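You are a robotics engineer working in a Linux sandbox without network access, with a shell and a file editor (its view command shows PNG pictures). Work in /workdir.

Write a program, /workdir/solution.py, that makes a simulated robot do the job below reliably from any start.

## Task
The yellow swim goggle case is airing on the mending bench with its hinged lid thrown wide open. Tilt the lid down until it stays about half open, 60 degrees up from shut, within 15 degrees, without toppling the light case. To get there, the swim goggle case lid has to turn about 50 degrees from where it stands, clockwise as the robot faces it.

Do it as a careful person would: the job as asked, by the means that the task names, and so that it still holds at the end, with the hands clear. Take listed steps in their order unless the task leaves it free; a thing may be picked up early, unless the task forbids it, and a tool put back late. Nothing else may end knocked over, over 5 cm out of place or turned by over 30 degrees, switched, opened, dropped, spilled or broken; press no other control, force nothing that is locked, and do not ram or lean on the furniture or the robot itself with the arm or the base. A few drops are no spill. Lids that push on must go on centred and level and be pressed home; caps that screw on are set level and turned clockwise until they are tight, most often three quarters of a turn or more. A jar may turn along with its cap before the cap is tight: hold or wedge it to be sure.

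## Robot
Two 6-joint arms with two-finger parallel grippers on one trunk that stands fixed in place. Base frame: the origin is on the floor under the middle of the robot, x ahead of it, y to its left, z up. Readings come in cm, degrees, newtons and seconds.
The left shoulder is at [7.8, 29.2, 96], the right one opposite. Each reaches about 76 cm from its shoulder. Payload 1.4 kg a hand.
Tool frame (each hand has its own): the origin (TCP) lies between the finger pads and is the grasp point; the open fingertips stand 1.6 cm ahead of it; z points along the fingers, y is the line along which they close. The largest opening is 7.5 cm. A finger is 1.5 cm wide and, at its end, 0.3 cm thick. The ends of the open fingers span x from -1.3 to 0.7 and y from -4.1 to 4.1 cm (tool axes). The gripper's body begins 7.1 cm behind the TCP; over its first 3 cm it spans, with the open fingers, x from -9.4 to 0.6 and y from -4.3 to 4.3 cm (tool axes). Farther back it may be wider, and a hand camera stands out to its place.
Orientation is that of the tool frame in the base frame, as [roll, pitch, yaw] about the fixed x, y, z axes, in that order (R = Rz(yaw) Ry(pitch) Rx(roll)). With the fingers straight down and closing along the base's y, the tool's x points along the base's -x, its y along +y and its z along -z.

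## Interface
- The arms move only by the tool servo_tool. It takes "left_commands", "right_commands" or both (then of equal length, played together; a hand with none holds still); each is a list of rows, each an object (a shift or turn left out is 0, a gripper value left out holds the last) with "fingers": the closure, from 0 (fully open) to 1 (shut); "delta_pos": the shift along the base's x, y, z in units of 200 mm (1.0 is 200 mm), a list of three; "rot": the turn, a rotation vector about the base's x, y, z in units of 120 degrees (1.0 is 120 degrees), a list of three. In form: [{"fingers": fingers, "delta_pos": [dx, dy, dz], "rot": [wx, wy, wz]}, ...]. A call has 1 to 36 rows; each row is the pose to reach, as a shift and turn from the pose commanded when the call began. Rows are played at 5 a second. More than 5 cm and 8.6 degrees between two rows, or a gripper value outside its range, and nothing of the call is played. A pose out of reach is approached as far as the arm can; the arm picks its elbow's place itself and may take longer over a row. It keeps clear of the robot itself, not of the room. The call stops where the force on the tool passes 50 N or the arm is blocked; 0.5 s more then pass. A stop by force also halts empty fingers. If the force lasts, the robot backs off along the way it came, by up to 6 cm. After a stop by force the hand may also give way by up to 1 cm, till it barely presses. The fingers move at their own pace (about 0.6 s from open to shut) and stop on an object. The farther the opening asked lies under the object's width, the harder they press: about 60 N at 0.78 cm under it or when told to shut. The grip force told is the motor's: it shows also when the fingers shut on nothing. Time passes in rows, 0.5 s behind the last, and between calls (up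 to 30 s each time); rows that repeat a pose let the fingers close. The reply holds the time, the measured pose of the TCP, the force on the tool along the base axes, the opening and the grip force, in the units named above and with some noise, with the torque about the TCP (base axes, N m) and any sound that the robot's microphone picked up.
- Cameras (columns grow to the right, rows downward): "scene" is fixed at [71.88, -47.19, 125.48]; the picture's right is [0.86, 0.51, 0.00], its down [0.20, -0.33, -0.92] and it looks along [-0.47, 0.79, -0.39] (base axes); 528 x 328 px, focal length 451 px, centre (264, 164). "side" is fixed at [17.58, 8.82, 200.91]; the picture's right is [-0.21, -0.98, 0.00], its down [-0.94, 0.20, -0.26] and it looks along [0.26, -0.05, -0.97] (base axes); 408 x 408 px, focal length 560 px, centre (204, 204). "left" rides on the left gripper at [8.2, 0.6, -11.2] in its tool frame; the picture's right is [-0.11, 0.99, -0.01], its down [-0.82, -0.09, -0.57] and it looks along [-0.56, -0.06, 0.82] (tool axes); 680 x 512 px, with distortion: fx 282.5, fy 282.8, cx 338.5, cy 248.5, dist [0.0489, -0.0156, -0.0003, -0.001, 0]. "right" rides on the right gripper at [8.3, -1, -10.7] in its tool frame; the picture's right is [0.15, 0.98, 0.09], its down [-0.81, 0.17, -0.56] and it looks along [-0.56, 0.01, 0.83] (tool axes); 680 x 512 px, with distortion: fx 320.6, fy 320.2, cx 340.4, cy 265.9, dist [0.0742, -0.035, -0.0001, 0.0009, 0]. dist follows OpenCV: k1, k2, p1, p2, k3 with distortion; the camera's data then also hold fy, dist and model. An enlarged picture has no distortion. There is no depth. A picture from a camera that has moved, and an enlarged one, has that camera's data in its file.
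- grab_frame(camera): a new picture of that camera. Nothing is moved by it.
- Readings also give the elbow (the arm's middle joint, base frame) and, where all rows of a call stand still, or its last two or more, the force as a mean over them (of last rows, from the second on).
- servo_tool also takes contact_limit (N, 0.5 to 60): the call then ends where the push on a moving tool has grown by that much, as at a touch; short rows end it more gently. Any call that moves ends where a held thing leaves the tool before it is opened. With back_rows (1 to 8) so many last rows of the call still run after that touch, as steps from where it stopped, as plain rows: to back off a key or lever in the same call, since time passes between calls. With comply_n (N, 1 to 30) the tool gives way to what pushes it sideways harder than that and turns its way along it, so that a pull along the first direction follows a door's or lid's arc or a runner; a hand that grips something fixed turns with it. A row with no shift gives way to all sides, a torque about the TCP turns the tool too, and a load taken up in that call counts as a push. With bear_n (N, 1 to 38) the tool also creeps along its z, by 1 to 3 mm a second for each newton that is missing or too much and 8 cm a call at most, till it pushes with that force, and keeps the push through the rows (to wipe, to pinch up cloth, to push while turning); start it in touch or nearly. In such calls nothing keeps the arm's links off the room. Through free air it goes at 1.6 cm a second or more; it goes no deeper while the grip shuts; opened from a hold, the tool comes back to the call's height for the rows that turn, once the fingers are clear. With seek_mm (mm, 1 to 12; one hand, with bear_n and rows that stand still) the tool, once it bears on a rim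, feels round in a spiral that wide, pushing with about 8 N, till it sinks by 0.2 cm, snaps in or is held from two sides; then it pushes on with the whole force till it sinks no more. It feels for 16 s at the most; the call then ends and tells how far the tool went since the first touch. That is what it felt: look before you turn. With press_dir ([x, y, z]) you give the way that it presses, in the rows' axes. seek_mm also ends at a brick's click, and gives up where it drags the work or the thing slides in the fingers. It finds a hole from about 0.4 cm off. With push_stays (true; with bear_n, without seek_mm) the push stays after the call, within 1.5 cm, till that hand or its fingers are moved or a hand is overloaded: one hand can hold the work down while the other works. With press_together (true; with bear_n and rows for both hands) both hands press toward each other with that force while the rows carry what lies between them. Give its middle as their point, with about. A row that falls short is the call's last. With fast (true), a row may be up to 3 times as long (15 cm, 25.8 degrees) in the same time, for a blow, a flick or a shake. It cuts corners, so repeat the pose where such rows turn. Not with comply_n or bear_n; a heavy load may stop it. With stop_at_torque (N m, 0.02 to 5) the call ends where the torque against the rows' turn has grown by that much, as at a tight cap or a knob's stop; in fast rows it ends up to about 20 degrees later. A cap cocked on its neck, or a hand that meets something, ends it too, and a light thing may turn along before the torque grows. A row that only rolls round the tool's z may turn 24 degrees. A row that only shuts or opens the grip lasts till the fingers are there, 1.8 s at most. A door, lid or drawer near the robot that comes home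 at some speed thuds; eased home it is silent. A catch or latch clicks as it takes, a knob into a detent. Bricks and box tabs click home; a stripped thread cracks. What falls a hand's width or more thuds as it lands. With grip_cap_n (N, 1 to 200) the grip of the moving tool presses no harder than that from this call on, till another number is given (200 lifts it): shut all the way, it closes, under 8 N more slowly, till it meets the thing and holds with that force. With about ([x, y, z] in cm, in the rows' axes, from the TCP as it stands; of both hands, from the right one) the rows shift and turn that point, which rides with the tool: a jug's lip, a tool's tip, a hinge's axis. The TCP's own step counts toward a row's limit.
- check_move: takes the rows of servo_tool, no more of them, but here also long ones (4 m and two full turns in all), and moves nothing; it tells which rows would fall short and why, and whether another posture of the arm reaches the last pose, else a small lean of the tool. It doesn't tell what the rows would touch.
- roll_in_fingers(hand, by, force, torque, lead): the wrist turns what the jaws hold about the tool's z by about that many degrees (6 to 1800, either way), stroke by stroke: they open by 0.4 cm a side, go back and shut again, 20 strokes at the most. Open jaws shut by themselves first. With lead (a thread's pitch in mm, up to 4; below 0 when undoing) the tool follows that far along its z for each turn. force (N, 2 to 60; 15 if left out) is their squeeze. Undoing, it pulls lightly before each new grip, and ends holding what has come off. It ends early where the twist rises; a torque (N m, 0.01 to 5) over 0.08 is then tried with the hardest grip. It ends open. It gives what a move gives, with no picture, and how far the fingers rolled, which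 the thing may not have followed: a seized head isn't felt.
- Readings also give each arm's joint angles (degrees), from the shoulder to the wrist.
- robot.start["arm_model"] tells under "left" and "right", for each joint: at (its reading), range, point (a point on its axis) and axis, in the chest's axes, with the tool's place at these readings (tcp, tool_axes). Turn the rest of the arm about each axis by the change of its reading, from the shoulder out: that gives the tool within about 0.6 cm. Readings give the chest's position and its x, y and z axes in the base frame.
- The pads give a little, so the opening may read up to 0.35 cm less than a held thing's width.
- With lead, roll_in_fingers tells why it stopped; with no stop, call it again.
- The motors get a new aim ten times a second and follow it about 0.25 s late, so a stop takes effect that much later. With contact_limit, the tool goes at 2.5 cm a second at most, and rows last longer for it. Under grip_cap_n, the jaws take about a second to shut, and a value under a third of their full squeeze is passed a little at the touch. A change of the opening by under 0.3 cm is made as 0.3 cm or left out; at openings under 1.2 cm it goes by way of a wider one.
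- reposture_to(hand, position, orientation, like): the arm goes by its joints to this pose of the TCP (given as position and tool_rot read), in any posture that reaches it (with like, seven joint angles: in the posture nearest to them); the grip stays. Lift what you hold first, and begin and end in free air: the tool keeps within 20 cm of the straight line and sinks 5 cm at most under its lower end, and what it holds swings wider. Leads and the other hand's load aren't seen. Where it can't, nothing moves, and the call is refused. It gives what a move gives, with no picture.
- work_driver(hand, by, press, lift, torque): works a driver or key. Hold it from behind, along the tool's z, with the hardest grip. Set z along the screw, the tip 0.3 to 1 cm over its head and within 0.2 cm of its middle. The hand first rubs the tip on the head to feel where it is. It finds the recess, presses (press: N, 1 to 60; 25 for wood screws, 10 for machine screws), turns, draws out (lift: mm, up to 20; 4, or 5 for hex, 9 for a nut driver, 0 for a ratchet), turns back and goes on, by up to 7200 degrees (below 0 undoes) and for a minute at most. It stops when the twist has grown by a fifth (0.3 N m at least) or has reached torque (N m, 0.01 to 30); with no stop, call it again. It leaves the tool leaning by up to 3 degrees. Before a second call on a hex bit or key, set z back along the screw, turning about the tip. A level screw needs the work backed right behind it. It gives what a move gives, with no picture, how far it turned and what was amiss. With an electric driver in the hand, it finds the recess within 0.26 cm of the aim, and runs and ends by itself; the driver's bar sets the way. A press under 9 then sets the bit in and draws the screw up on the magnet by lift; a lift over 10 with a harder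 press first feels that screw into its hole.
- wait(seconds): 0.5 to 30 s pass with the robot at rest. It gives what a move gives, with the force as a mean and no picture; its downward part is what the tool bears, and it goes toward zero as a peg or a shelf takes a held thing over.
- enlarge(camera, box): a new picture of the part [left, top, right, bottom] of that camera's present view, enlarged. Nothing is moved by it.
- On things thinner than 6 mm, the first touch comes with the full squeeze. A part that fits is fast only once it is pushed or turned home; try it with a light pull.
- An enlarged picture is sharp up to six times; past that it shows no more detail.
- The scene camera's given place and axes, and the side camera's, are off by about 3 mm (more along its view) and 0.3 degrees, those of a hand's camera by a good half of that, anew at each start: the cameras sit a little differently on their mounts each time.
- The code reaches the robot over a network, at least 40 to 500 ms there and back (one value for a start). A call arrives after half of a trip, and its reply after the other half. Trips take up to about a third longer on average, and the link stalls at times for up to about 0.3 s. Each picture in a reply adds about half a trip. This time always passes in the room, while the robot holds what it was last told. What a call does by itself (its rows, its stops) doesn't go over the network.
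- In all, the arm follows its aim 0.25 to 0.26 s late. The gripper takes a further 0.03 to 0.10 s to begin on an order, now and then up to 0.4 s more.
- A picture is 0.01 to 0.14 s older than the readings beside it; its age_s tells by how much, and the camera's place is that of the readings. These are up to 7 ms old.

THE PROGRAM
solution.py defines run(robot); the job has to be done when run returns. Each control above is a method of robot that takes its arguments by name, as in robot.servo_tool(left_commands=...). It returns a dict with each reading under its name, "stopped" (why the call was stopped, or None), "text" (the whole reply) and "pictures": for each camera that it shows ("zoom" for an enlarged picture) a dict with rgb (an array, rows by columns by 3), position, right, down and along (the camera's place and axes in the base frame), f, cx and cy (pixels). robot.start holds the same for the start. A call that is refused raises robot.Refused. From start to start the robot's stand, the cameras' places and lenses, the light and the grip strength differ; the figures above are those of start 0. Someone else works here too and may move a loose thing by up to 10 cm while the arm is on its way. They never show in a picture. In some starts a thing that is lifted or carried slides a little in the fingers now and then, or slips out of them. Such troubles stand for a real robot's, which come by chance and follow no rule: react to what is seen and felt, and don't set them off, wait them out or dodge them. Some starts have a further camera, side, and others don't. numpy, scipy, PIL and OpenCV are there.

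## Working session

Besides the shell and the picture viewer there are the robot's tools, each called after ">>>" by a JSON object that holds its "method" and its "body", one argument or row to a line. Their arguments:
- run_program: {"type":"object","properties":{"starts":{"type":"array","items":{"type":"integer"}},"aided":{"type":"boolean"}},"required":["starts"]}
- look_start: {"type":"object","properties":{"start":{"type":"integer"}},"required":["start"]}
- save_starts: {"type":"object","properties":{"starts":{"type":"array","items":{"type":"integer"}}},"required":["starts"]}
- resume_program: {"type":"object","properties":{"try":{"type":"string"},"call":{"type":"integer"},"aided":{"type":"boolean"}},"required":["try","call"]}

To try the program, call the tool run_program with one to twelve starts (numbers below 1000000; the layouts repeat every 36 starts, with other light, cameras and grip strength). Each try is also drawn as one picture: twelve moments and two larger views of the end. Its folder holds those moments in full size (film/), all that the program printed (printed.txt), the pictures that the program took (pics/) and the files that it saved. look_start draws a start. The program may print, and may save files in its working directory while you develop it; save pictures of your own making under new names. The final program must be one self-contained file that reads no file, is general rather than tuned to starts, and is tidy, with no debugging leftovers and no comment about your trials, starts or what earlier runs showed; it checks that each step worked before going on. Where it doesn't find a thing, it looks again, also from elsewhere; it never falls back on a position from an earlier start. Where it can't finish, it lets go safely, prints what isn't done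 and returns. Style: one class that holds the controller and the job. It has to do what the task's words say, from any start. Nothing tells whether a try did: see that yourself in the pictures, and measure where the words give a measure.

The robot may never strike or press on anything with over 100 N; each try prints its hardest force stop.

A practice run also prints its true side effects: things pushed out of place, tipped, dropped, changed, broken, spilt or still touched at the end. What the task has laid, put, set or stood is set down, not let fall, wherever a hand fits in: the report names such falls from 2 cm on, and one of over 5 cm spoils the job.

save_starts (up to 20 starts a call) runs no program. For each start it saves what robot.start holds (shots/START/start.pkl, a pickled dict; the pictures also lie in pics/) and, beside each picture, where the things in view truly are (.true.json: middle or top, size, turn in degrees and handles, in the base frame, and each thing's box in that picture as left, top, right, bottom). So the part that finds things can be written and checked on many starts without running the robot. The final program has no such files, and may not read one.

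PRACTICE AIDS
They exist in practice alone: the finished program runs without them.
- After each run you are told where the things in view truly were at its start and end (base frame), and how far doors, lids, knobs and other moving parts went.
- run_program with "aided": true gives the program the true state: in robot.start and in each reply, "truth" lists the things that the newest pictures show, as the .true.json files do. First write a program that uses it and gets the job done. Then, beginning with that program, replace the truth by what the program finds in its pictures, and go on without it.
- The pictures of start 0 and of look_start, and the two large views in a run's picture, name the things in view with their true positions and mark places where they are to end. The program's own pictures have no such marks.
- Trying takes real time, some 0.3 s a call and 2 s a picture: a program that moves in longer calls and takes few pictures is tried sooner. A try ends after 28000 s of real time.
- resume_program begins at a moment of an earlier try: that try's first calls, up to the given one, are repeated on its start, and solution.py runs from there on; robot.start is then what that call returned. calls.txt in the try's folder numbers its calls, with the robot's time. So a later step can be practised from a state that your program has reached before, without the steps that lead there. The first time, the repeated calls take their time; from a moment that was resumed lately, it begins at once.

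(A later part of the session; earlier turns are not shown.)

```bash
cd /workdir && wc dev/main.py && sed -n 1,420p dev/main.py
```

```text
  811  5211 44542 dev/main.py
"""Tilts the lid of the yellow swim goggle case down to half open.

The case is light, so the shut fingers of one hand rest on its rim while those of the
other push the lid round its hinge. A model of the case is fitted to its yellow outline in
all cameras; that gives the place of the case, the angle of the lid and the true pose
of each hand. Lengths are in cm and angles in degrees.
"""
import itertools
from types import SimpleNamespace

import cv2
import numpy as np
from scipy import ndimage
from scipy.spatial.transform import Rotation
from scipy.stats import siegelslopes

GOAL, TOLERANCE = 60.0, 15.0
HANDS = ("left", "right")
UP = np.array([0.0, 0.0, 1.0])

# State of the case: middle of its rim, heading of its front, angle of the lid, width,
# and length, height and lid depth as shares of the width.
X, Y, Z, FRONT, LID, WIDTH, LENGTH, HEIGHT, DEPTH = range(9)
USUAL_SHAPE = [5.4, 1.79, 0.75, 0.51]
CORNER, FOOT_ROUND, LID_ROUND = 0.427, 0.2, 0.32
TAB = np.array([0.115, 0.43, 0.08])
SHEEN = 0.08  # glossy edges look pale, so the yellow ends this far inside the outline

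# The shut hand as spheres (x, y, z, radius) in the tool frame.
FINGERS = np.array(
    [[-0.3, 0.0, 1.1, 0.5], [-1.0, 0.0, 0.3, 0.6], [0.1, 0.0, 0.3, 0.6], [-2.1, 0.0, -1.2, 0.95],
     [-0.2, 0.0, -1.2, 0.95]]
    + [[x, side * y, z, radius] for side in (-1, 1) for x, y, z, radius in (
        (-3.7, 0.4, -3.2, 1.3), (-0.6, 0.3, -3.0, 1.3), (-6.3, 1.5, -5.4, 1.6),
        (-3.4, 1.5, -5.4, 1.6), (-0.8, 1.2, -5.6, 1.5))])
BODY = np.array(
    [[x, y, -8.3, 1.5] for x in (-0.8, -4.4, -8.0) for y in (-3.5, 3.5)]
    + [[-4.4, 0.0, -9.5, 4.0], [-8.6, 0.0, -10.5, 2.0], [-4.4, 0.0, -13.0, 3.2],
       [-4.4, 0.0, -16.6, 3.5]])
JOINTS = [0, 1, 3, 4, 5, 6]
STICTION = np.array([0.2, 0.7, 0.45, 0.4, 0.3, 0.3])  # how far a joint rests behind its aim
STIFFNESS = np.array([140, 140, 140, 17.5, 17.5, 17.5])  # N cm per degree
HOLD_FORCE = 3.0
LOOK_POSTURES = np.array([
    [22.0, -35, 95, 65, 90, -100], [0.0, -35, 95, 65, 90, -100], [20.0, -25, 85, 82, 90, 0]])


def unit(v):
    return v / np.linalg.norm(v, axis=-1, keepdims=True)


def turn(axes, angles):
    return Rotation.from_euler(axes, angles, degrees=True).as_matrix()


def shortfall(room, least, wanted):
    """Cost of having less room than wanted; over 100 where it is less than the least."""
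    return (np.maximum(wanted - room, 0) / (wanted - least)) ** 3 + 100.0 * (room < least)


class LidTilter:
    """The controller and the job. A step that fails raises RuntimeError."""

    def __init__(self, robot):
        self.robot = robot
        self.state = robot.start
        self.cameras = dict(robot.start["pictures"])
        self.arms = {hand: self.arm_model(hand) for hand in HANDS}
        self.bias = {name: np.zeros(6) for name in self.cameras}
        self.lag = {hand: np.zeros(6) for hand in HANDS}
        self.trail = []
        self.case = None
        self.free = None

    # ---------------------------------------------------------------- kinematics

    def arm_model(self, hand):
        model = self.state["arm_model"][hand]
        chest, origin = np.array(self.state["chest axes"]), np.array(self.state["chest position"])
        place, rot = self.read_pose(hand)
        camera = self.cameras[hand]
        return SimpleNamespace(
            at=np.array(model["at"])[JOINTS], limits=np.array(model["range"])[JOINTS].T,
            points=np.array(model["point"])[JOINTS] @ chest + origin,
            axes=unit(np.array(model["axis"])[JOINTS] @ chest),
            tcp=np.array(model["tcp"]) @ chest + origin, rot=rot,
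            eye=(camera["position"] - place) @ rot,
            eye_axes=np.array([camera[k] for k in ("right", "down", "along")]) @ rot)

    def read_pose(self, hand):
        return np.array(self.state[hand + "_position"]), turn("xyz", self.state[hand + "_tool_rot"])

    def pose(self, hand):
        """The pose of the tool, corrected by what its camera last showed."""
        place, rot = self.read_pose(hand)
        bias = self.bias[hand]
        return place + bias[:3], Rotation.from_rotvec(bias[3:]).as_matrix() @ rot

    def joints(self, hand):
        return np.array(self.state[hand + "_joint angles"])[JOINTS]

    def forward(self, hand, q):
        """Tool places, tool rotations, joint points and joint axes for rows of joint angles."""
        arm, q = self.arms[hand], np.atleast_2d(q)
        rot, shift = np.tile(np.eye(3), (len(q), 1, 1)), np.zeros((len(q), 3))
        points, axes = [], []
        for point, axis, angle in zip(arm.points, arm.axes, np.radians(q - arm.at).T):
            points.append(rot @ point + shift)
            axes.append(rot @ axis)
            rot = rot @ Rotation.from_rotvec(np.outer(angle, axis)).as_matrix()
            shift = points[-1] - rot @ point
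        return rot @ arm.tcp + shift, rot @ arm.rot, np.stack(points, 1), np.stack(axes, 1)

    def inverse(self, hand, places, rots, margin=7.0):
        """Elbow-up joint angles for rows of poses, and which of them are reached."""
        low, high = self.arms[hand].limits + [[margin], [-margin]]
        low[2] += 10 + margin
        q = np.tile([25.0, 30, 85, 0, 90, 0], (len(places), 1))
        for _ in range(25):
            place, rot, points, axes = self.forward(hand, q)
            twist = Rotation.from_matrix(rots @ rot.transpose(0, 2, 1)).as_rotvec()
            error = np.hstack([places - place, 20 * twist])
            jac = np.concatenate([np.cross(axes, place[:, None] - points), 20 * axes], 2)
            step = np.linalg.solve(jac @ jac.transpose(0, 2, 1) + 0.5 * np.eye(6), jac @ error[..., None])
            q = np.clip(q + np.clip(np.degrees(step[..., 0]), -15, 15), low, high)
        return q, np.linalg.norm(error, axis=1) < 0.1

    def spheres(self, hand, q):
        """Centres and radii of spheres that cover hand, camera, wrist and forearm."""
        eye = self.arms[hand].eye
        stalk = [[share * eye[0], share * eye[1], eye[2] - 0.4, radius]
                 for share, radius in ((0.1, 1.2), (0.4, 1.2), (0.7, 1.2), (1.03, 1.8))]
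        local = np.vstack([FINGERS, stalk, BODY])
        place, rot, points, _ = self.forward(hand, q)
        centres = place[:, None] + local[:, :3] @ rot.transpose(0, 2, 1)
        links = [centres[:, -1] + 1.35 * (points[:, 4] - centres[:, -1])]
        links += list(np.linspace(points[:, 3], points[:, 2], 6))
        return np.concatenate([centres, np.stack(links, 1)], 1), np.r_[local[:, 3], [4.0] * len(links)]

    # -------------------------------------------------------------------- motion

    def aims(self, hand, postures, press):
        """Closely spaced joint aims that take a soft arm through postures. Each joint is led
        by its stiction, and at the end by as much as makes the fingers bear down with press."""
        corners = np.vstack([self.joints(hand), postures])
        path = np.vstack([np.linspace(a, b, 2 + int(2 * abs(b - a).max()))
                          for a, b in zip(corners, corners[1:])])
        lead = np.clip(self.lag[hand], -2 * STICTION, 2 * STICTION)
        aims = list(path[0] + np.linspace(self.lag[hand], lead, 10))
        for before, q in zip(path, path[1:]):
            lead = np.clip(lead + 5 * (q - before), np.minimum(lead, -STICTION), np.maximum(lead, STICTION))
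            aims.append(q + lead)
        place, _, points, axes = self.forward(hand, path[-1])
        torques = -press * np.cross(axes[0], place - points[0])[:, 2]
        return np.vstack([aims, np.linspace(aims[-1], aims[-1] + torques / STIFFNESS, 10)])

    def swing(self, routes, pace=3.0, press=0.0):
        """Takes each hand through its postures, by at most pace from row to row."""
        tracks = {}
        for hand, postures in routes.items():
            aims = self.aims(hand, postures, press)
            places, rots = self.forward(hand, aims)[:2]
            shifts = np.linalg.norm(np.diff(places, axis=0), axis=1)
            angles = np.degrees(Rotation.from_matrix(rots[1:] @ rots[:-1].transpose(0, 2, 1)).magnitude())
            times = np.cumsum(np.r_[0, np.maximum(shifts / pace, angles / min(6 * pace, 7.5))])
            ticks = np.r_[np.linspace(0, times[-1], int(times[-1]) + 2), times[-1]]
            tracks[hand] = np.transpose([np.interp(ticks, times, column) for column in aims.T])
        count = max(len(track) for track in tracks.values())
        for first in range(0, count - 1, 36):
            rows = {hand: track.take(range(first, min(first + 37, count)), 0, mode="clip")
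                    for hand, track in tracks.items()}
            self.state = self.robot.servo_tool(
                **{hand + "_commands": self.commands(hand, aims) for hand, aims in rows.items()})
            for hand, aims in rows.items():
                self.lag[hand] = np.zeros(6) if self.state["stopped"] else aims[-1] - self.joints(hand)
            if self.state["stopped"]:
                raise RuntimeError(f"a move was stopped ({self.state['stopped']})")

    def commands(self, hand, aims):
        """Servo rows that lead from the first of the joint aims through the others."""
        places, rots = self.forward(hand, aims)[:2]
        twists = Rotation.from_matrix(rots[1:] @ rots[0].T).as_rotvec(degrees=True)
        return [{"fingers": 1.0, "delta_pos": (shift / 20).tolist(), "rot": (twist / 120).tolist()}
                for shift, twist in zip(places[1:] - places[0], twists)]

    def postures(self, hand, points, rot):
        """Joint angles that bring the tool to nearby points as the cameras see them."""
        bias = self.bias[hand]
        rots = np.tile(Rotation.from_rotvec(-bias[3:]).as_matrix() @ rot, (len(points), 1, 1))
        postures = self.inverse(hand, points - bias[:3], rots, margin=2.0)[0]
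        if np.linalg.norm(self.forward(hand, postures)[0] + bias[:3] - points, axis=1).max() > 1.0:
            raise RuntimeError(f"the {hand} hand does not reach its place")
        return postures

    def settle(self, hand, point, rot):
        """Goes to a pose and takes up what the soft joints leave over."""
        for allowed in (0.35, 0.35, 0.6, 1.0):
            if np.linalg.norm((self.pose(hand)[0] - point) * [1, 1, 0.5]) < allowed:
                return
            self.swing({hand: self.postures(hand, [point], rot)}, pace=0.6)
        raise RuntimeError(f"the {hand} hand did not get to its place")

    def raise_hands(self):
        """Draws both hands back from the bench's edge and lifts them."""
        routes = {}
        for hand in HANDS:
            q = self.joints(hand)
            routes[hand] = np.array([[q[0], -12, 100, 80, 90, q[5]], [q[0] / 2, -35, 100, 65, 90, 0]])
        self.swing(routes, pace=4.0)

    def withdraw(self):
        """Takes the hands off the case and back the way they came."""
        while self.trail:
            hand, posture, pace = self.trail.pop()
            self.swing({hand: [posture]}, pace)

    # --------------------------------------------------------- shape of the case

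    @staticmethod
    def case_frame(case):
        """Origin and axes (front, left, up) at the middle of the rim."""
        return case[:3], turn("z", case[FRONT])

    @staticmethod
    def lid_frame(case, angle):
        """Origin and axes (to the tab, left, out of its top) at the middle of the lid's rim."""
        flat, tilted = turn("z", case[FRONT]), turn("ZY", [case[FRONT], -angle])
        return case[:3] + (tilted[:, 0] - flat[:, 0]) * case[WIDTH] / 2, tilted

    @staticmethod
    def shell(length, depth, rounding):
        """Corner points of a rounded shell of unit width with its rim at z = 0."""
        angles = np.radians(np.add.outer([0, 90, 180, 270], np.linspace(0, 90, 7))).ravel()
        hubs = np.repeat([[1, 1], [-1, 1], [-1, -1], [1, -1]], 7, 0) * (np.array([0.5, length / 2]) - CORNER)
        spokes = np.c_[np.cos(angles), np.sin(angles)]
        levels = [(0.0, 0.0)] + [(rounding * (1 - np.cos(a)), depth - rounding * (1 - np.sin(a)))
                                 for a in np.radians([0, 30, 60, 90])]
        return np.vstack([np.c_[hubs + (CORNER - inset) * spokes, np.full(len(hubs), z)]
                          for inset, z in levels])

    def case_parts(self, case):
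        """Corner points of the three convex parts: body, lid and tab."""
        origin, axes = self.case_frame(case)
        lid_origin, lid_axes = self.lid_frame(case, case[LID])
        body = self.shell(case[LENGTH], case[HEIGHT], FOOT_ROUND) * [1, 1, -1]
        lid = self.shell(case[LENGTH], case[DEPTH], LID_ROUND)
        tab = np.array(list(itertools.product((0, 1), (-0.5, 0.5), (0, 1)))) * TAB + [0.5, 0, 0]
        return [origin + case[WIDTH] * body @ axes.T] + [
            lid_origin + case[WIDTH] * part @ lid_axes.T for part in (lid, tab)]

    def box_distance(self, points, frame, middle, size):
        """How far points are from a box that is given in widths of the case."""
        origin, axes = frame
        over = abs((points - origin) @ axes / self.case[WIDTH] - middle) - np.array(size) / 2
        return self.case[WIDTH] * np.linalg.norm(np.maximum(over, 0), axis=-1)

    def lid_distance(self, points, angle):
        frame, (length, _, depth) = self.lid_frame(self.case, angle), self.case[LENGTH:]
        return np.minimum(self.box_distance(points, frame, [0, 0, depth / 2], [1, length, depth]),
                          self.box_distance(points, frame, [0.5, 0, 0] + TAB * [0.5, 0, 0.5], TAB))

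    def arc_distance(self, points):
        """How far points are from the lid anywhere on its way."""
        return np.min([self.lid_distance(points, angle) for angle in np.linspace(self.case[LID], GOAL, 4)], 0)

    def body_distance(self, points):
        length, height, _ = self.case[LENGTH:]
        return self.box_distance(points, self.case_frame(self.case), [0, 0, -height / 2], [1, length, height])

    def foot(self):
        return self.case[:3] - UP * self.case[HEIGHT] * self.case[WIDTH]

    # ------------------------------------------------------------------- cameras

    def make_view(self, name, picture):
        eye = np.array(picture["position"], float)
        return SimpleNamespace(
            name=name, rgb=picture["rgb"], f=picture["f"], centre=np.array([picture["cx"], picture["cy"]]),
            size=np.array(picture["rgb"].shape[1::-1]), eye=eye,
            axes=np.array([picture[k] for k in ("right", "down", "along")]),
            pivot=self.read_pose(name)[0] if name in HANDS else eye, bias=self.bias[name].copy())

    @staticmethod
    def view_pose(view):
        rot = Rotation.from_rotvec(view.bias[3:]).as_matrix()
        return view.pivot + view.bias[:3] + rot @ (view.eye - view.pivot), view.axes @ rot.T

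    def project(self, view, points):
        """Pixels and depths of points."""
        eye, axes = self.view_pose(view)
        local = (points - eye) @ axes.T
        return local[..., :2] / np.maximum(local[..., 2:], 0.5) * view.f + view.centre, local[..., 2]

    def ray(self, view, pixel):
        return unit(np.r_[(pixel - view.centre) / view.f, 1] @ self.view_pose(view)[1])

    def sample(self, view, image, points):
        """The image's values at points, and which of the points are in view."""
        pixels, depth = self.project(view, points)
        inside = (pixels >= 0).all(-1) & (pixels < view.size).all(-1) & (depth > 1)
        pixels = np.clip(pixels, 0, view.size - 1).astype(int)
        return image[pixels[..., 1], pixels[..., 0]], inside

    def frame(self, name):
        return self.make_view(name, self.robot.grab_frame(camera=name)["pictures"][name])

    def close_up(self, name, point, radius):
        """An enlarged view round a point, or None if the camera does not see it."""
        view = self.make_view(name, self.cameras[name])
        if name in HANDS:
            place, rot = self.read_pose(name)
            view.eye, view.axes = place + rot @ self.arms[name].eye, self.arms[name].eye_axes @ rot.T
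        pixel, depth = self.project(view, point)
        half = radius * view.f / max(depth, 1)
        low, high = np.maximum(pixel - half, 0), np.minimum(pixel + half, view.size)
        if depth < 3 or (high - low).min() < max(0.7 * min(half, view.size.min()), 16):
            return None
        reply = self.robot.enlarge(camera=name, box=[int(v) for v in (*low, *high)])
        return self.make_view(name, reply["pictures"]["zoom"])

    @staticmethod
    def yellow(rgb):
        """Mask of yellow plastic, cut halfway between its colour and that of the wood."""
        red, green, blue = cv2.GaussianBlur(rgb.astype(np.float32), (0, 0), 0.8).transpose(2, 0, 1)
        low = np.minimum(red, green)
        strength, hue = (low - blue) / (low + 8), (green - blue) / np.maximum(red - blue, 1)
        right_hue = (hue > 0.6) & (hue < 1.2) & (low > 25)
        core = right_hue & (strength > 0.58)
        if core.sum() < 10 or core.all():
            return core
        cut = (np.median(strength[core]) + np.clip(np.median(strength[~core]), 0.2, 0.4)) / 2
        return ndimage.binary_propagation(core, mask=right_hue & (strength > cut))

    def trace(self, view, point, reach):
        """Stores the outline of the yellow near a point, less where it fades out softly or a
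        hand or glare cuts it off."""
        labels, count = ndimage.label(ndimage.binary_fill_holes(self.yellow(view.rgb)))
        pixel, depth = self.project(view, point)
        per_cm = view.f / depth
        rows, columns = np.indices(labels.shape)
        near = np.hypot(columns - pixel[0], rows - pixel[1]) < reach * per_cm
        area = np.bincount(labels[near & (labels > 0)], minlength=count + 1) / per_cm ** 2
        mask = (area > 1.0)[labels]
        contours, _ = cv2.findContours(mask.astype(np.uint8), cv2.RETR_EXTERNAL, cv2.CHAIN_APPROX_NONE)
        if not contours:
            return False
        smooth = cv2.blur(view.rgb, (3, 3)).astype(float)
        dark = (smooth.max(2) < 125) & (smooth[..., 2] > 0.7 * smooth[..., 0]) | (smooth.max(2) < 55)
        glare = smooth[..., :2].min(2) > 248
        hidden = ndimage.binary_dilation(ndimage.binary_opening((dark | glare) & ~mask, iterations=3),
                                         iterations=6, border_value=1)
        contrast = cv2.morphologyEx(np.log(smooth + 25), cv2.MORPH_GRADIENT, np.ones((7, 7)))
        hidden |= contrast.max(2) < 0.22
        edge = np.vstack(contours)[:, 0]
        edge = edge[~hidden[edge[:, 1], edge[:, 0]]][::max(1, round(0.12 * per_cm))]
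        view.edge = edge + 0.5
        return len(edge) > 60

    # ---------------------------------------------------------- finding the case

    def match(self, view, parts):
        """For each outline point: its distance outside the model's outline, the two model
        points that span the nearest edge, its share along that edge, and the edge's normal."""
        pixels, depth = self.project(view, np.vstack(parts))
        flat, edge = (pixels - view.centre) / view.f, (view.edge - view.centre) / view.f
        found, first = [], 0
        for part in parts:
            hull = cv2.convexHull(pixels[first:first + len(part)].astype(np.float32), returnPoints=False)
            a, b = first + hull[:, 0], first + np.roll(hull[:, 0], -1)
            normal = unit((flat[b] - flat[a])[:, ::-1] * [1, -1] + 1e-12)
            lines = np.c_[normal, -(normal * flat[a]).sum(1)]
            outside = edge @ normal.T + lines[:, 2]
            nearest = outside.argmax(1)
            found.append((outside.max(1), a[nearest], b[nearest], lines[nearest]))
            first += len(part)
        best = np.argmin([entry[0] for entry in found], 0), np.arange(len(edge))
        outside, a, b, lines = (np.array(column)[best] for column in zip(*found))
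        span = flat[b] - flat[a]
        share = np.clip(((edge - flat[a]) * span).sum(1) / ((span ** 2).sum(1) + 1e-18), 0, 1)
        distance = outside * depth[a] / np.linalg.norm(lines, axis=1) + SHEEN
        return distance, a, b, share, unit(lines) @ self.view_pose(view)[1]

    def centre_on(self, view, case):
        """Turns a hand's view so that the model falls on the outline."""
        pixels = self.project(view, np.vstack(self.case_parts(case)))[0].clip(0, view.size)
        seen, meant = (self.ray(view, (p.min(0) + p.max(0)) / 2) for p in (view.edge, pixels))
        view.bias[3:] += np.cross(seen, meant)

    def fit(self, views, guess, spread, loose, recentre=False):
        """Fits the case and the cameras' errors to the outlines. The cameras named in loose
        are not yet known at their present place."""
        views = [SimpleNamespace(**{**vars(view), "bias": view.bias.copy()}) for view in views]
        spreads = [spread]
        for view in views:
            shift, angle = (0.6, 3.0) if view.name in HANDS else (0.3, 0.25)
            spreads.append(np.repeat([shift, np.radians(angle)], 3) * (1 if view.name in loose else 0.3))
        stiffness = np.concatenate(spreads) ** -2.0
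        prior = np.concatenate([guess] + [view.bias for view in views])
        case, size = guess.copy(), len(guess)
        for view in views:
            if recentre and view.name in HANDS and view.name in loose:
                self.centre_on(view, case)
        for scale in np.maximum(1.5 * 0.75 ** np.arange(18), 0.06):
            parts = self.case_parts(case)
            points = np.vstack(parts)
            slopes = np.stack([np.vstack(self.case_parts(case + 1e-4 * e)) - points
                               for e in np.eye(size)], -1) / 1e-4
            matrix = np.diag(stiffness)
            pull = (prior - np.concatenate([case] + [view.bias for view in views])) * stiffness
            for k, view in enumerate(views):
                view.miss, a, b, share, normal = self.match(view, parts)
                lever = points[a] + share[:, None] * (points[b] - points[a]) - view.pivot - view.bias[:3]
                slope = slopes[a] + share[:, None, None] * (slopes[b] - slopes[a])
                jac = np.c_[-np.einsum("pi,pik->pk", normal, slope), normal, np.cross(lever, normal)]
                weight = 0.1 / (scale ** 2 + view.miss ** 2) / (1 + (view.miss / (6 * scale)) ** 2)
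                index = np.r_[:size, size + 6 * k:size + 6 * k + 6]
                matrix[np.ix_(index, index)] += jac.T @ (jac * weight[:, None])
                pull[index] -= jac.T @ (weight * view.miss)
            step = np.linalg.solve(matrix, pull)
            case += step[:size]
```

```bash
cd /workdir && sed -n 420,900p dev/main.py
```

```text
            case += step[:size]
            case[WIDTH:] = np.clip(case[WIDTH:], *np.outer([0.6, 1.5], USUAL_SHAPE))
            for view, change in zip(views, step[size:].reshape(-1, 6)):
                view.bias += change
        # Glare and things in front of the case make edges inside its outline, so those count less.
        miss = np.concatenate([view.miss for view in views])
        agreement = np.average(np.exp(-(miss / 0.15) ** 2), weights=np.where(miss < -0.3, 0.5, 1))
        return SimpleNamespace(case=case, views=views, agreement=agreement)

    def adopt(self, fits):
        """Takes over the best fit if it explains the outlines."""
        best = max(fits, key=lambda fit: fit.agreement)
        if best.agreement < 0.55:
            return False
        self.case = best.case
        self.bias.update({view.name: view.bias for view in best.views})
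        return True

    def yellow_spots(self, view):
        """Directions and angular sizes of the largest yellow patches."""
        mask = cv2.morphologyEx(self.yellow(view.rgb).astype(np.uint8), cv2.MORPH_CLOSE, np.ones((5, 5)))
        boxes = sorted(cv2.connectedComponentsWithStats(mask)[2][1:], key=lambda box: -box[4])
        return [(self.ray(view, box[:2] + box[2:4] / 2), box[2:4].max() / view.f)
                for box in boxes[:6] if box[4] > 40]

    def candidates(self):
        """Places where several cameras see yellow of the right size, the likeliest first.
        Each comes with the point at which each of these cameras sees it."""
        views = [self.frame(name) for name in self.cameras]
        spots = [(view.name, view.eye, *spot) for view in views for spot in self.yellow_spots(view)]
        found = []
        for pair in itertools.combinations(spots, 2):
            if pair[0][0] == pair[1][0] or abs(pair[0][2] @ pair[1][2]) > 0.98:
                continue
            across = [(np.eye(3) - np.outer(ray, ray)) * (0.1 if name in HANDS else 1)
                      for name, _, ray, _ in pair]
            point = np.linalg.solve(sum(across), sum(m @ spot[1] for m, spot in zip(across, pair)))
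            if not (25 < point[0] < 95 and abs(point[1]) < 55 and 55 < point[2] < 125):
                continue
            votes, aims = {}, {}
            for name, eye, ray, size in spots:
                distance = np.linalg.norm(point - eye)
                aim = eye + distance * ray
                off = np.linalg.norm(aim - point) / (8 if name in HANDS else 4)
                vote = np.exp(-off ** 2 - (np.log(size * distance / 11) / 0.6) ** 2)
                if vote > votes.get(name, 0.05):
                    votes[name], aims[name] = vote, aim
            if len(votes) > 1:
                found.append((sum(votes.values()), point, aims))
        distinct = []
        for _, point, aims in sorted(found, key=lambda entry: -entry[0]):
            if all(np.linalg.norm(point - other) > 8 for other, _ in distinct):
                distinct.append((point, aims))
        return distinct[:3]

    def find_case(self):
        """Finds the case from raised postures, from further ones if need be."""
        for posture in LOOK_POSTURES:
            self.swing({hand: [posture] for hand in HANDS})
            self.bias = {name: np.zeros(6) for name in self.cameras}
            for point, aims in self.candidates():
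                views = [self.close_up(name, aim, 10) for name, aim in aims.items()]
                views = [view for view in views if view and self.trace(view, aims[view.name], 6)]
                spread = [8, 8, 8, 90, 40, 0.6, 0.06, 0.04, 0.03]
                guesses = [np.r_[point, front, lid, USUAL_SHAPE]
                           for front in range(-75, 76, 30) for lid in (105, 65)]
                if len(views) > 1 and self.adopt(
                        [self.fit(views, guess, spread, self.cameras, True) for guess in guesses]):
                    return
        raise RuntimeError("the case was not found")

    def track(self, moved=(), lid=None):
        """Measures case, lid and hands anew; moved names hands that have come a long way,
        lid is the angle to expect."""
        middle = self.case[:3] + UP - self.case_frame(self.case)[1][:, 0]
        views = [self.close_up(name, middle, 12 if name in moved else 9.5) for name in self.cameras]
        views = [view for view in views if view and self.trace(view, middle, 7)]
        spread = [1.5, 1.5, 0.1, 15, 30, 0.02, 0.005, 0.005, 0.005]
        guesses = [self.case] if lid is None else [self.case, np.r_[self.case[:LID], lid, self.case[WIDTH:]]]
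        if len(views) < 2 or not self.adopt([self.fit(views, guess, spread, moved, recentre)
                                             for guess in guesses for recentre in {False, bool(moved)}]):
            raise RuntimeError("the case is no longer where it was")

    # ------------------------------------------------------ other things near it

    def wood(self, view):
        """Mask of the bare bench top, by the colour that it has round the case."""
        log = np.log(cv2.GaussianBlur(view.rgb.astype(np.float32), (0, 0), 1.0) + 6)
        tint = np.dstack([log[..., 0] - log[..., 1], log[..., 1] - log[..., 2], log[..., 1]])
        ring = np.mgrid[-10:8, -22:23, 0:1].reshape(3, -1).T
        values, inside = self.sample(view, tint, ring[np.linalg.norm(ring, axis=1) > 9] + self.foot())
        values = values[inside & (values > [0, 0.12, 4.5]).all(1) & (values < [0.4, 0.6, 6]).all(1)]
        if len(values) < 30:
            return None
        warmth = values @ [1, 1, 0.3]
        red, green, light = (tint - np.median(values[warmth >= np.percentile(warmth, 30)], 0)).transpose(2, 0, 1)
        colour = red + green + np.where(light < 0, 0.25, 0.7) * light
        mask = (abs(red - 0.45 * green) < 0.06) & (colour > -0.12) & (colour < 0.25)
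        return ndimage.median_filter(mask & (light > -0.6) & (light < 0.25), 3)

    def known(self, view):
        """Mask of what the case and the arms cover."""
        mask = np.zeros(view.rgb.shape[:2], np.uint8)
        for part in self.case_parts(self.case):
            cv2.fillConvexPoly(mask, cv2.convexHull(self.project(view, part)[0].astype(np.int32)), 1)
        for hand in HANDS:
            centres, radii = self.spheres(hand, self.joints(hand))
            own = SimpleNamespace(**{**vars(view), "bias": np.zeros(6)}) if view.name == hand else view
            for pixel, depth, radius in zip(*self.project(own, centres[0]), radii):
                if depth > radius + 2:
                    radius += 0.3 if view.name == hand else 1.5
                    cv2.circle(mask, tuple(int(v) for v in pixel), int(radius * view.f / depth), 1, -1)
        return mask > 0

    def survey(self):
        """Maps the things on the bench: they are where no camera sees through to bare wood."""
        foot = self.foot()
        origin = np.array([15.0, -55.0, foot[2]])
        grid = origin + np.moveaxis(np.indices((int(foot[0]) + 2, 111, 30)), 0, -1)
        eyes, bare, seen = [], [], []
        for name in self.cameras:
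            view = self.close_up(name, foot, 26) if name in HANDS else self.frame(name)
            mask = view and self.wood(view)
            if mask is None:
                continue
            eyes.append(self.view_pose(view)[0])
            margin = 1 + 2 * round(0.6 * view.f / np.linalg.norm(foot - eyes[-1]))
            on_wood, inside = self.sample(view, ndimage.minimum_filter(mask, margin), grid)
            covered = self.sample(view, ndimage.maximum_filter(self.known(view), 2 * margin), grid)[0]
            bare.append(on_wood & inside)
            seen.append(inside & (on_wood | ~covered))
        top = ndimage.binary_opening((sum(bare) > 0.6 * sum(seen))[..., 0], np.ones((3, 3))) if eyes else None
        xs, ys = grid[:, 0, 0, 0], grid[0, :, 0, 1]
        if top is None or (near := top.any(0) & (abs(ys - foot[1]) < 20)).sum() < 8:
            raise RuntimeError("the bench top was not made out")
        slope, edge = siegelslopes(xs[top.argmax(0)][near], ys[near])
        evidence = np.full(grid.shape[:3], 0.05)
        for eye, on_wood, inside in zip(eyes, bare, seen):
            behind = eye + (grid - eye) * (eye[2] - foot[2]) / np.maximum(eye[2] - grid[..., 2:], 0.1)
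            inward = behind[..., 0] - edge - slope * behind[..., 1]
            wood_due = inside & (inward > 1) & (inward < 38) & (abs(behind[..., 1]) < 55)
            evidence += np.where(on_wood, -1.7, wood_due)
        total = np.cumsum(np.clip(evidence, -1.5, 2), -1)
        heights = np.where(total.max(-1) > 3, total.argmax(-1) + 1, 0)
        heights[xs[:, None] < edge + slope * ys + 1.5] = 0
        ground = np.vstack(self.case_parts(self.case))[:, 1::-1] - origin[1::-1]
        own = cv2.fillConvexPoly(np.zeros(heights.shape, np.uint8), cv2.convexHull(ground.round().astype(np.int32)), 1)
        heights[ndimage.binary_dilation(own, iterations=2)] = 0
        solid = np.arange(45) < ndimage.grey_opening(heights, (2, 2))[..., None]
        self.free = origin, ndimage.distance_transform_edt(~solid) if solid.any() else np.full(solid.shape, 99.0)

    # ------------------------------------------------------------------ planning

    def room_cost(self, centres, radii):
        """Cost of each row of spheres for its nearness to the bench and the things on it."""
        origin, distances = self.free
        room = ndimage.map_coordinates(distances, np.moveaxis(centres - origin, -1, 0), order=1, mode="nearest")
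        above = centres[..., 2] - origin[2]
        return 6 * shortfall((room - radii).min(-1), 0.0, 5.5) + 2 * shortfall((above - radii).min(-1), 0.8, 2.8)

    @staticmethod
    def crowding(first, second):
        """Cost of two arms' spheres for their nearness to each other."""
        between = np.linalg.norm(first[0][..., :, None, :] - second[0][..., None, :, :], axis=-1)
        return shortfall((between - first[1][:, None] - second[1]).min((-1, -2)), 1.5, 5.0)

    def hold_way(self, hand, heading, dip, roll):
        """Rotation and points (over the rim, on it) for laying the fingers across the rim near
        the front corner on the hand's side: across the end wall where they come from the side,
        else across the front wall."""
        side = 1 if hand == "left" else -1
        origin, axes = self.case_frame(self.case)
        front, end = self.case[WIDTH] * np.array([0.5, self.case[LENGTH] / 2])
        if heading >= 50:
            overhang = 1.5 / np.sin(np.radians(heading))
            crossing = [front - 1.4 - overhang * max(np.cos(np.radians(heading)), 0), side * end, 0]
        else:
            overhang = 1.2 / np.cos(np.radians(heading))
            crossing = [front, side * (end - 1.2), 0]
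        rot = turn("ZYZ", [self.case[FRONT] - side * heading, 90 + dip, side * roll])
        edge = [0.6, -0.6 * rot[2, 1], 1.4 - overhang / np.cos(np.radians(dip))]
        place = origin + axes @ crossing - rot @ edge
        return rot, np.array([place + (1.0 + overhang * np.tan(np.radians(dip))) * UP, place])

    def finger_gap(self, place, rot, angle):
        return (self.lid_distance(place + FINGERS[:, :3] @ rot.T, angle) - FINGERS[:, 3]).min()

    def push_point(self, hand, rot, offset, angle):
        """The tool's place when the fingers touch the lid's top, offset toward the other hand."""
        origin, axes = self.lid_frame(self.case, angle)
        spot = self.case[WIDTH] * np.array([0.15, -offset if hand == "left" else offset, self.case[DEPTH]])
        place = origin + axes @ (spot + [0, 0, 2]) - rot @ FINGERS[0, :3]
        for _ in range(3):
            place = place - axes[:, 2] * self.finger_gap(place, rot, angle)
        return place

    def push_way(self, hand, heading, dip, roll, offset):
        """Rotation and points (run-up, first touch, halfway, end) for pushing the lid."""
        side = 1 if hand == "left" else -1
        rot = turn("ZYZ", [self.case[FRONT] - side * heading, 90 + dip, side * roll])
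        points = [self.push_point(hand, rot, offset, angle)
                  for angle in np.linspace(self.case[LID], GOAL - 5, 3)]
        return rot, np.array([points[0] - 1.6 * self.case_frame(self.case)[1][:, 0]] + points)

    def options(self, hand, way, settings):
        """The reachable ones of a hand's settings, with their spheres and their costs."""
        rots, points = (np.array(column) for column in zip(*(way(hand, *setting) for setting in settings)))
        count = points.shape[1]
        q, reached = self.inverse(hand, points.reshape(-1, 3), np.repeat(rots, count, 0))
        centres, radii = self.spheres(hand, q)
        costs = self.room_cost(centres, radii) + shortfall(q[:, 2], 20, 45)
        return [SimpleNamespace(hand=hand, setting=setting, posture=q[k * count], cost=costs[rows].max(),
                                spheres=(centres[rows], radii))
                for k, setting in enumerate(settings)
                if reached[rows := slice(k * count, (k + 1) * count)].all()]

    def hold_options(self, hand):
        settings = itertools.product(range(20, 111, 10), (8, 14, 20, 26, 32, 38, 45), range(-105, 46, 15))
        options = self.options(hand, self.hold_way, list(settings))
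        for option in options:
            centres, radii = option.spheres
            room = (self.arc_distance(centres) - radii).min()
            awkward = (np.array(option.setting) - [80, 27, -45]) / [50, 20, 100]
            option.cost += 4 * shortfall(room, -0.2, 1.5) + (awkward ** 2).sum()
        return options

    def push_options(self, hand):
        settings = itertools.product(range(-60, 61, 15), (10, 20, 30), (-50, 0, 50), (0.0, 0.2, 0.4))
        options = self.options(hand, self.push_way, list(settings))
        for option in options:
            centres, radii = option.spheres
            room = (self.lid_distance(centres[1], self.case[LID]) - radii)[len(FINGERS):].min()
            awkward = (np.array(option.setting) - [0, 20, 0, 0.4]) / [60, 30, 120, 0.4]
            option.cost += shortfall(room, 0.5, 2.0) + (awkward ** 2).sum()
        return options

    def way_cost(self, hand, corners, parked, least):
        """Cost of going through postures, past the things, the case and the parked other arm.
        The case is to be no nearer than least."""
        shares = 1 - np.linspace(1, 0, 11)[1:, None] ** 1.5
        centres, radii = self.spheres(hand, np.vstack([a + shares * (b - a) for a, b in zip(corners, corners[1:])]))
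        off_case = (np.minimum(self.arc_distance(centres), self.body_distance(centres)) - radii).min(-1)
        costs = (self.room_cost(centres, radii) + self.crowding((centres, radii), parked)
                 + 3 * shortfall(off_case, least, 5.0))
        return costs.max() + 3 * costs.mean() + np.linalg.norm(np.diff(centres[:, 0], axis=0), axis=1).sum() / 100

    def shifted(self, hand, posture, shifts):
        """The reachable postures with the tool shifted outward, leftward and upward."""
        place, rot = (value[0] for value in self.forward(hand, posture)[:2])
        outward = unit((place - self.arms[hand].points[0]) * [1, 1, 0])
        places = place + shifts @ [outward, np.cross(UP, outward), UP]
        postures, reached = self.inverse(hand, places, np.tile(rot, (len(places), 1, 1)))
        return list(postures[reached])

    def route(self, option, parked):
        """Postures that lead to a waiting place near an option's first point; None if no way is clear."""
        hand, goal, start = option.hand, option.posture, self.joints(option.hand)
        near = 4 * unit(np.array(list(itertools.product((-1, -0.4, 0.4, 1), (-1, -0.4, 0, 0.4, 1), (0.4, 1.2)))))
        far = np.array(list(itertools.product((0, -5, -10, -16, -24), (-12, -6, 0, 6, 12), (2, 7, 14, 22))))
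        waits = self.shifted(hand, goal, near)
        costs = [self.way_cost(hand, [goal, wait], parked, -0.3) for wait in waits]
        if min(costs, default=100) >= 100:
            return None
        wait = waits[np.argmin(costs)]
        routes = [[start, first, via, wait] for via in self.shifted(hand, wait, far) + [(start + wait) / 2]
                  for first in ((start + via) / 2, np.r_[via[0], start[1:4], via[4:]])]
        costs = [self.way_cost(hand, corners, parked, 0.8) for corners in routes]
        return routes[np.argmin(costs)] if min(costs) < 100 else None

    def plan(self):
        """The best pair of a holding and a pushing hand, each with its route; no holder where
        none fits in."""
        pairs, singles = [], []
        for holder, pusher in itertools.permutations(HANDS):
            holds = sorted(self.hold_options(holder), key=lambda option: option.cost)[:60]
            pushes = sorted(self.push_options(pusher), key=lambda option: option.cost)[:120]
            if not pushes:
                continue
            singles += [(push.cost, None, push) for push in pushes[:2]]
            swept = np.array([push.spheres[0] for push in pushes]), pushes[0].spheres[1]
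            for hold in holds:
                crowding = self.crowding((hold.spheres[0][-1], hold.spheres[1]), swept).max(1)
                costs = hold.cost + crowding + [push.cost for push in pushes]
                pairs.append((costs.min(), hold, pushes[costs.argmin()]))
        resting = {hand: self.spheres(other, self.joints(other)) for hand, other in itertools.permutations(HANDS)}
        for choices in (pairs, singles):
            for cost, hold, push in sorted(choices, key=lambda choice: choice[0])[:12]:
                if cost >= 100:
                    break
                if hold:
                    hold.route = self.route(hold, resting[hold.hand])
                    if not hold.route:
                        continue
                push.route = self.route(push, (hold.spheres[0][-1], hold.spheres[1]) if hold else resting[push.hand])
                if push.route:
                    return hold, push
        raise RuntimeError("no hand gets to the lid without touching something else")

    # ------------------------------------------------------------------- the job

    def check_place(self, planned):
        if (np.linalg.norm(self.case[:2] - planned[:2]) > 2.0 or abs(self.case[FRONT] - planned[FRONT]) > 12):
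            raise RuntimeError("the case has moved")

    def approach(self, option, planned):
        """Brings a hand to its waiting place, looking at the case on the way."""
        hand = option.hand
        for leg, pace in enumerate((3.0, 3.0, 1.5)):
            self.trail.append((hand, option.route[leg], pace))
            self.swing({hand: [option.route[leg + 1]]}, pace)
            if leg:
                self.track(moved=[hand])
                self.check_place(planned)
        self.trail.append((hand, option.route[-1], 0.6))

    def hold_case(self, option):
        """Rests the fingers on the rim, so that the case is held down on the bench."""
        hand, before = option.hand, self.case
        rot, (over, _) = self.hold_way(hand, *option.setting)
        self.settle(hand, over, rot)
        self.track()
        self.check_place(before)
        rot, (over, rest) = self.hold_way(hand, *option.setting)
        self.settle(hand, over, rot)
        lifted, resting = self.postures(hand, [over, rest], rot)
        self.trail.append((hand, lifted, 0.5))
        self.swing({hand: [resting]}, pace=0.4, press=HOLD_FORCE)
        if abs(self.pose(hand)[0][2] - rest[2]) > 1.3:
            raise RuntimeError("the fingers did not come to rest on the rim")
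        self.track()
        self.check_place(before)

    def touch_angle(self, hand):
        """The angle at which the lid should touch the fingers where they stand."""
        place, rot = self.pose(hand)
        angles = self.case[LID] + np.arange(-25, 25, 0.5)
        return next((angle for angle in angles if self.finger_gap(place, rot, angle) < 0), angles[-1])

    def tilt_lid(self, option):
        """Pushes the lid along its arc in shortening steps, measuring it after each."""
        hand, offset, before = option.hand, option.setting[-1], self.case
        rot, (run_up, *_) = self.push_way(hand, *option.setting)
        self.settle(hand, run_up, rot)
        self.track()
        for _ in range(8):
            self.check_place(before)
            angle, touch = self.case[LID], self.touch_angle(hand)
            if angle < GOAL + 4:
                return
            step = min(angle - GOAL, 5 + 0.4 * (angle - GOAL), 20)
            start = touch if angle < before[LID] - 5 else min(touch, angle + 7)
            arc = [self.push_point(hand, rot, offset, a) for a in np.linspace(start, start - step, 5)]
            self.swing({hand: self.postures(hand, arc[1:], rot)}, pace=0.25)
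            self.track(lid=angle - step)
        raise RuntimeError("the lid did not follow the fingers")

    def attempt(self):
        self.survey()
        hold, push = self.plan()
        planned = self.case
        if hold:
            self.approach(hold, planned)
            self.hold_case(hold)
        self.approach(push, planned)
        self.tilt_lid(push)

    def guarded(self, step):
        """Runs a step and tells whether it worked."""
        try:
            step()
        except (RuntimeError, self.robot.Refused) as trouble:
            print(f"Trouble: {trouble}.")
            return False
        return True

    def run(self):
        self.guarded(self.raise_hands)
        for attempts_left in range(4, -1, -1):
            if not self.guarded(self.find_case):
                print("Not done: the lid's angle could not be set and checked.")
                return
            if self.case[LID] < GOAL + 0.6 * TOLERANCE or not attempts_left:
                break
            self.guarded(self.attempt)
            while self.trail:
                self.guarded(self.withdraw)
        verdict = "Done" if abs(self.case[LID] - GOAL) <= TOLERANCE else "Not done"
        print(f"{verdict}: the lid stands {self.case[LID]:.0f} degrees open; {GOAL:.0f} were asked for.")


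def run(robot):
    LidTilter(robot).run()
```

```bash
cd /workdir && cat dev/debug.py; cat dev/ed.py; cat dev/sm.py; cat dev/lg.sh; cat dev/off.py; cat dev/seg.py; ls runs shots
```

```text
import pickle, time
np.set_printoptions(precision=2, suppress=True, linewidth=200)
class Dbg(LidTilter):
    n=0
    def log(self,*a):
        print(*a,file=open('log.txt','a'))
    def tru(self):
        T=self.state.get('truth') or []
        l=[t for t in T if t['name']=='swim goggle case lid']; c=[t for t in T if t['name']=='swim goggle case']
        s=''
        if l: a=l[0]['axis']; s+=f"TRUE lid {l[0]['now']} front {np.degrees(np.arctan2(a[0],-a[1])):.0f} "
        if c: s+=f"{c[0]['centre'][:2]} {c[0]['foot_top_z']} tilt {c[0]['tilt']}"
        return s
    def swing(self,routes,pace=3.0,press=0.0):
        try: super().swing(routes,pace,press)
        finally:
            ex=[l for l in self.state['text'].split('\n') if not l.startswith(('left_','right_','chest','t:')) and 'allow a turn' not in l and 'grip' not in l]
            for h in routes: self.log('  press' if press else '  move',self.state['t'],h,self.pose(h)[0],'miss',self.read_pose(h)[0]-self.forward(h,routes[h][-1])[0][0],'lag',self.lag[h].round(1),ex or '',self.tru())
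    def adopt(self,fits):
        ok=super().adopt(fits); b=max(fits,key=lambda f:f.agreement); self.n+=1
        self.log('FIT',self.n,ok,round(b.agreement,2),b.case,{v.name:(len(v.miss),round(float(np.mean(np.exp(-(v.miss/.15)**2))),2)) for v in b.views},self.tru())
        self.log('      bias',[np.r_[v.bias[:3],np.degrees(v.bias[3:])].round(1) for v in b.views if v.name in HANDS])
        ims=[]
        for v in b.views:
            im=v.rgb[...,::-1].copy()
            for part in self.case_parts(b.case): cv2.polylines(im,[np.round(cv2.convexHull((self.project(v,part)[0]-.5).astype(np.float32))*16).astype(np.int32)],True,(255,0,0),1,cv2.LINE_AA,4)
            for q in v.edge: cv2.circle(im,(int(q[0]),int(q[1])),1,(0,0,255),-1)
            ims.append(cv2.resize(im,(round(im.shape[1]*330/im.shape[0]),330),interpolation=cv2.INTER_AREA))
        cv2.imwrite(f'fit{self.n:02d}.jpg',np.hstack(ims))
        return ok
    def survey(self):
        super().survey()
        d={k:v for k,v in vars(self).items() if k not in('robot',)}
        pickle.dump(d,open(f'survey{self.n:02d}.pkl','wb'))
    def plan(self):
        t=time.process_time(); hold,push=super().plan()
        self.log('PLAN',[(o.hand,o.setting,round(float(o.cost),2),o.posture.round()) for o in (hold,push) if o],round(time.process_time()-t,1))
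        return hold,push
    def touch_angle(self,hand):
        a=super().touch_angle(hand); self.log('TOUCH',round(a-self.case[LID],1)); return a
    def guarded(self,step):
        def f():
            try: step()
            except Exception as e: self.log('TROUBLE',repr(e)); raise
        return super().guarded(f)
def run(robot):
    d=Dbg(robot)
    if NOSIDE: d.cameras.pop('side',None)
    d.run()
NOSIDE=False
class Ed:
    def __init__(e,f): e.f=f; e.s=open(f).read()
    def between(e,a,b,new):
        i=e.s.index(a); j=e.s.index(b,i); e.s=e.s[:i]+new+e.s[j:]
    def rep(e,a,b):
        assert e.s.count(a)==1,(a,e.s.count(a)); e.s=e.s.replace(a,b)
    def save(e): open(e.f,'w').write(e.s)
import sys,re,glob
for d in sorted(glob.glob(f'/workdir/runs/{sys.argv[1]}_start*'),key=lambda s:int(s.split('start')[1])):
    L=open(d+'/log.txt').read().split('\n'); out=[]
    ag=[float(l.split()[3]) for l in L if l.startswith('FIT')]
    last=None
    for l in L:
        if l.startswith('PLAN'): out.append('\n    '+' '.join(f'{a[0]}{b}{c}' for a,b,c in re.findall(r"\('(\w+)', (\(.*?\)), ([\d.]+)",l)).replace(', ',','))
        if l.startswith('  press'): out.append('pressz '+re.search(r'miss \[(.*?)\]',l)[1].split()[2])
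        if l.startswith('FIT'):
            m=re.search(r'TRUE lid ([\d.]+)',l); last=f"{float(re.search(r'[[](.*?)[]]',l)[1].split()[4]):.0f}"+(f'/{float(m[1]):.0f}' if m else '')
        if l.startswith('TOUCH'): out.append(f'{last}({l.split()[1]})')
        if l.startswith('TROUBLE'): out.append(l[20:])
    print(d.split('/')[-1],'minagree',min(ag),*out,'end',last)
#!/bin/bash
# usage: lg.sh run_start  -> compact log
grep -v bias /workdir/runs/$1/log.txt | sed -E "s/\{.*\}//; s/ +/ /g; s/TRUE lid/T/; s/\[[0-9.]+, [0-9.]+\] tilt/tilt/; s/array//g" | cut -c1-190
import sys,time
from main import *
from data import *
from mont import mont
np.set_printoptions(precision=2, suppress=True, linewidth=200)
class Fake:
    Refused=KeyError
    def __init__(s,n): s.start=start(n); s.d=look(n)
    def servo_tool(s,**k): return s.d['state']
    def grab_frame(s,camera): return {'pictures':{camera:s.d['full'][camera]}}
    def enlarge(s,camera,box): return {'pictures':{'zoom':s.d[s.mode][camera]}}
def hmimg(j,T,label=''):
    origin,dist=j.free; h=(dist==0).sum(-1)
    im=np.zeros((75,111),np.uint8); im[:len(h)]=(h*8)[:75]
    im=cv2.applyColorMap(cv2.resize(im,None,fx=4,fy=4,interpolation=0),cv2.COLORMAP_JET)
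    for o in T:
        if o.get('size',[0,0,0])[2]>2:
            q=(int((o['centre'][1]+55.5)*4),int((o['centre'][0]-14.5)*4)); cv2.circle(im,q,int(o['size'][0]*2),(255,255,255),1); cv2.putText(im,str(round(o['size'][2])),(q[0]+12,q[1]),0,.4,(255,255,255))
    cv2.putText(im,label,(5,20),0,.6,(255,255,255))
    return im
def drawopt(im,o,col):
    for c,r in zip(o.spheres[0][-1],o.spheres[1]): cv2.circle(im,(int((c[1]+55.5)*4),int((c[0]-14.5)*4)),int(r*4),col,1)
if __name__=='__main__':
  ims=[]
  for s in S:
    r=Fake(s); j=LidTilter(r)
    if len(sys.argv)>1: j.cameras.pop('side')
    r.mode='zoom'; t0=time.time(); j.find_case(); t=tcase(r.d['truth']); b=j.bias; j.bias={k:0*v for k,v in b.items()}; C=j.candidates(); j.bias=b
    print(s,j.case[:5]-t[:5],j.case[5:],round(j.foot()[2]-(t[2]-t[7]),2),[((p-t[:3]).round(),len(a)) for p,a in C],round(time.time()-t0,1))
    r.mode='wide'; j.survey(); im=hmimg(j,r.d['truth'],str(s)); ims.append(im)
    try:
        t0=time.time(); hold,push=j.plan()
        print('    ',round(t[3]),[(o.hand,o.setting,round(float(o.cost),2)) for o in (hold,push) if o],round(time.time()-t0,1))
        for o,col in ((hold,(0,255,0)),(push,(255,0,255))):
            if o: drawopt(im,o,col)
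    except RuntimeError as e: print('    ',e)
  mont(ims,'m.jpg',340,4)
import sys,glob,json,random
from main import *
from mont import mont
fs=sys.argv[1:]
ims=[]
class J(LidTilter):
    def __init__(s): pass
    def project(s,v,p): return v.size/2, v.f/(v.size.max()/19)
for f in fs:
    rgb=cv2.imread(f)[...,::-1]; v=SimpleNamespace(rgb=rgb,size=np.array(rgb.shape[1::-1]),f=500.,edge=[])
    J().trace(v,None,7); im=rgb[...,::-1].copy()
    m=ndimage.binary_fill_holes(LidTilter.yellow(rgb)); cs,_=cv2.findContours(m.astype(np.uint8),0,1); cv2.drawContours(im,cs,-1,(255,255,0),2)
    for q in v.edge: cv2.circle(im,(int(q[0]),int(q[1])),3,(0,0,255),-1)
    ims.append(im)
mont(ims,'m.jpg',280,6)
runs:
002_start0
003_start0
003_start13
003_start2
003_start9
004_start15
004_start8
005_start0
005_start1
005_start10
005_start11
005_start12
005_start15
005_start19
005_start3
005_start4
005_start6
005_start7
005_start8
006_start13
007_start0
007_start19
008_start10
008_start11
008_start8
009_start10
009_start11
009_start8
010_start1
010_start13
010_start14
010_start16
010_start2
010_start4
010_start7
010_start9

shots:
0
1
10
11
12
13
14
15
16
17
18
19
2
3
4
5
6
7
8
9
```

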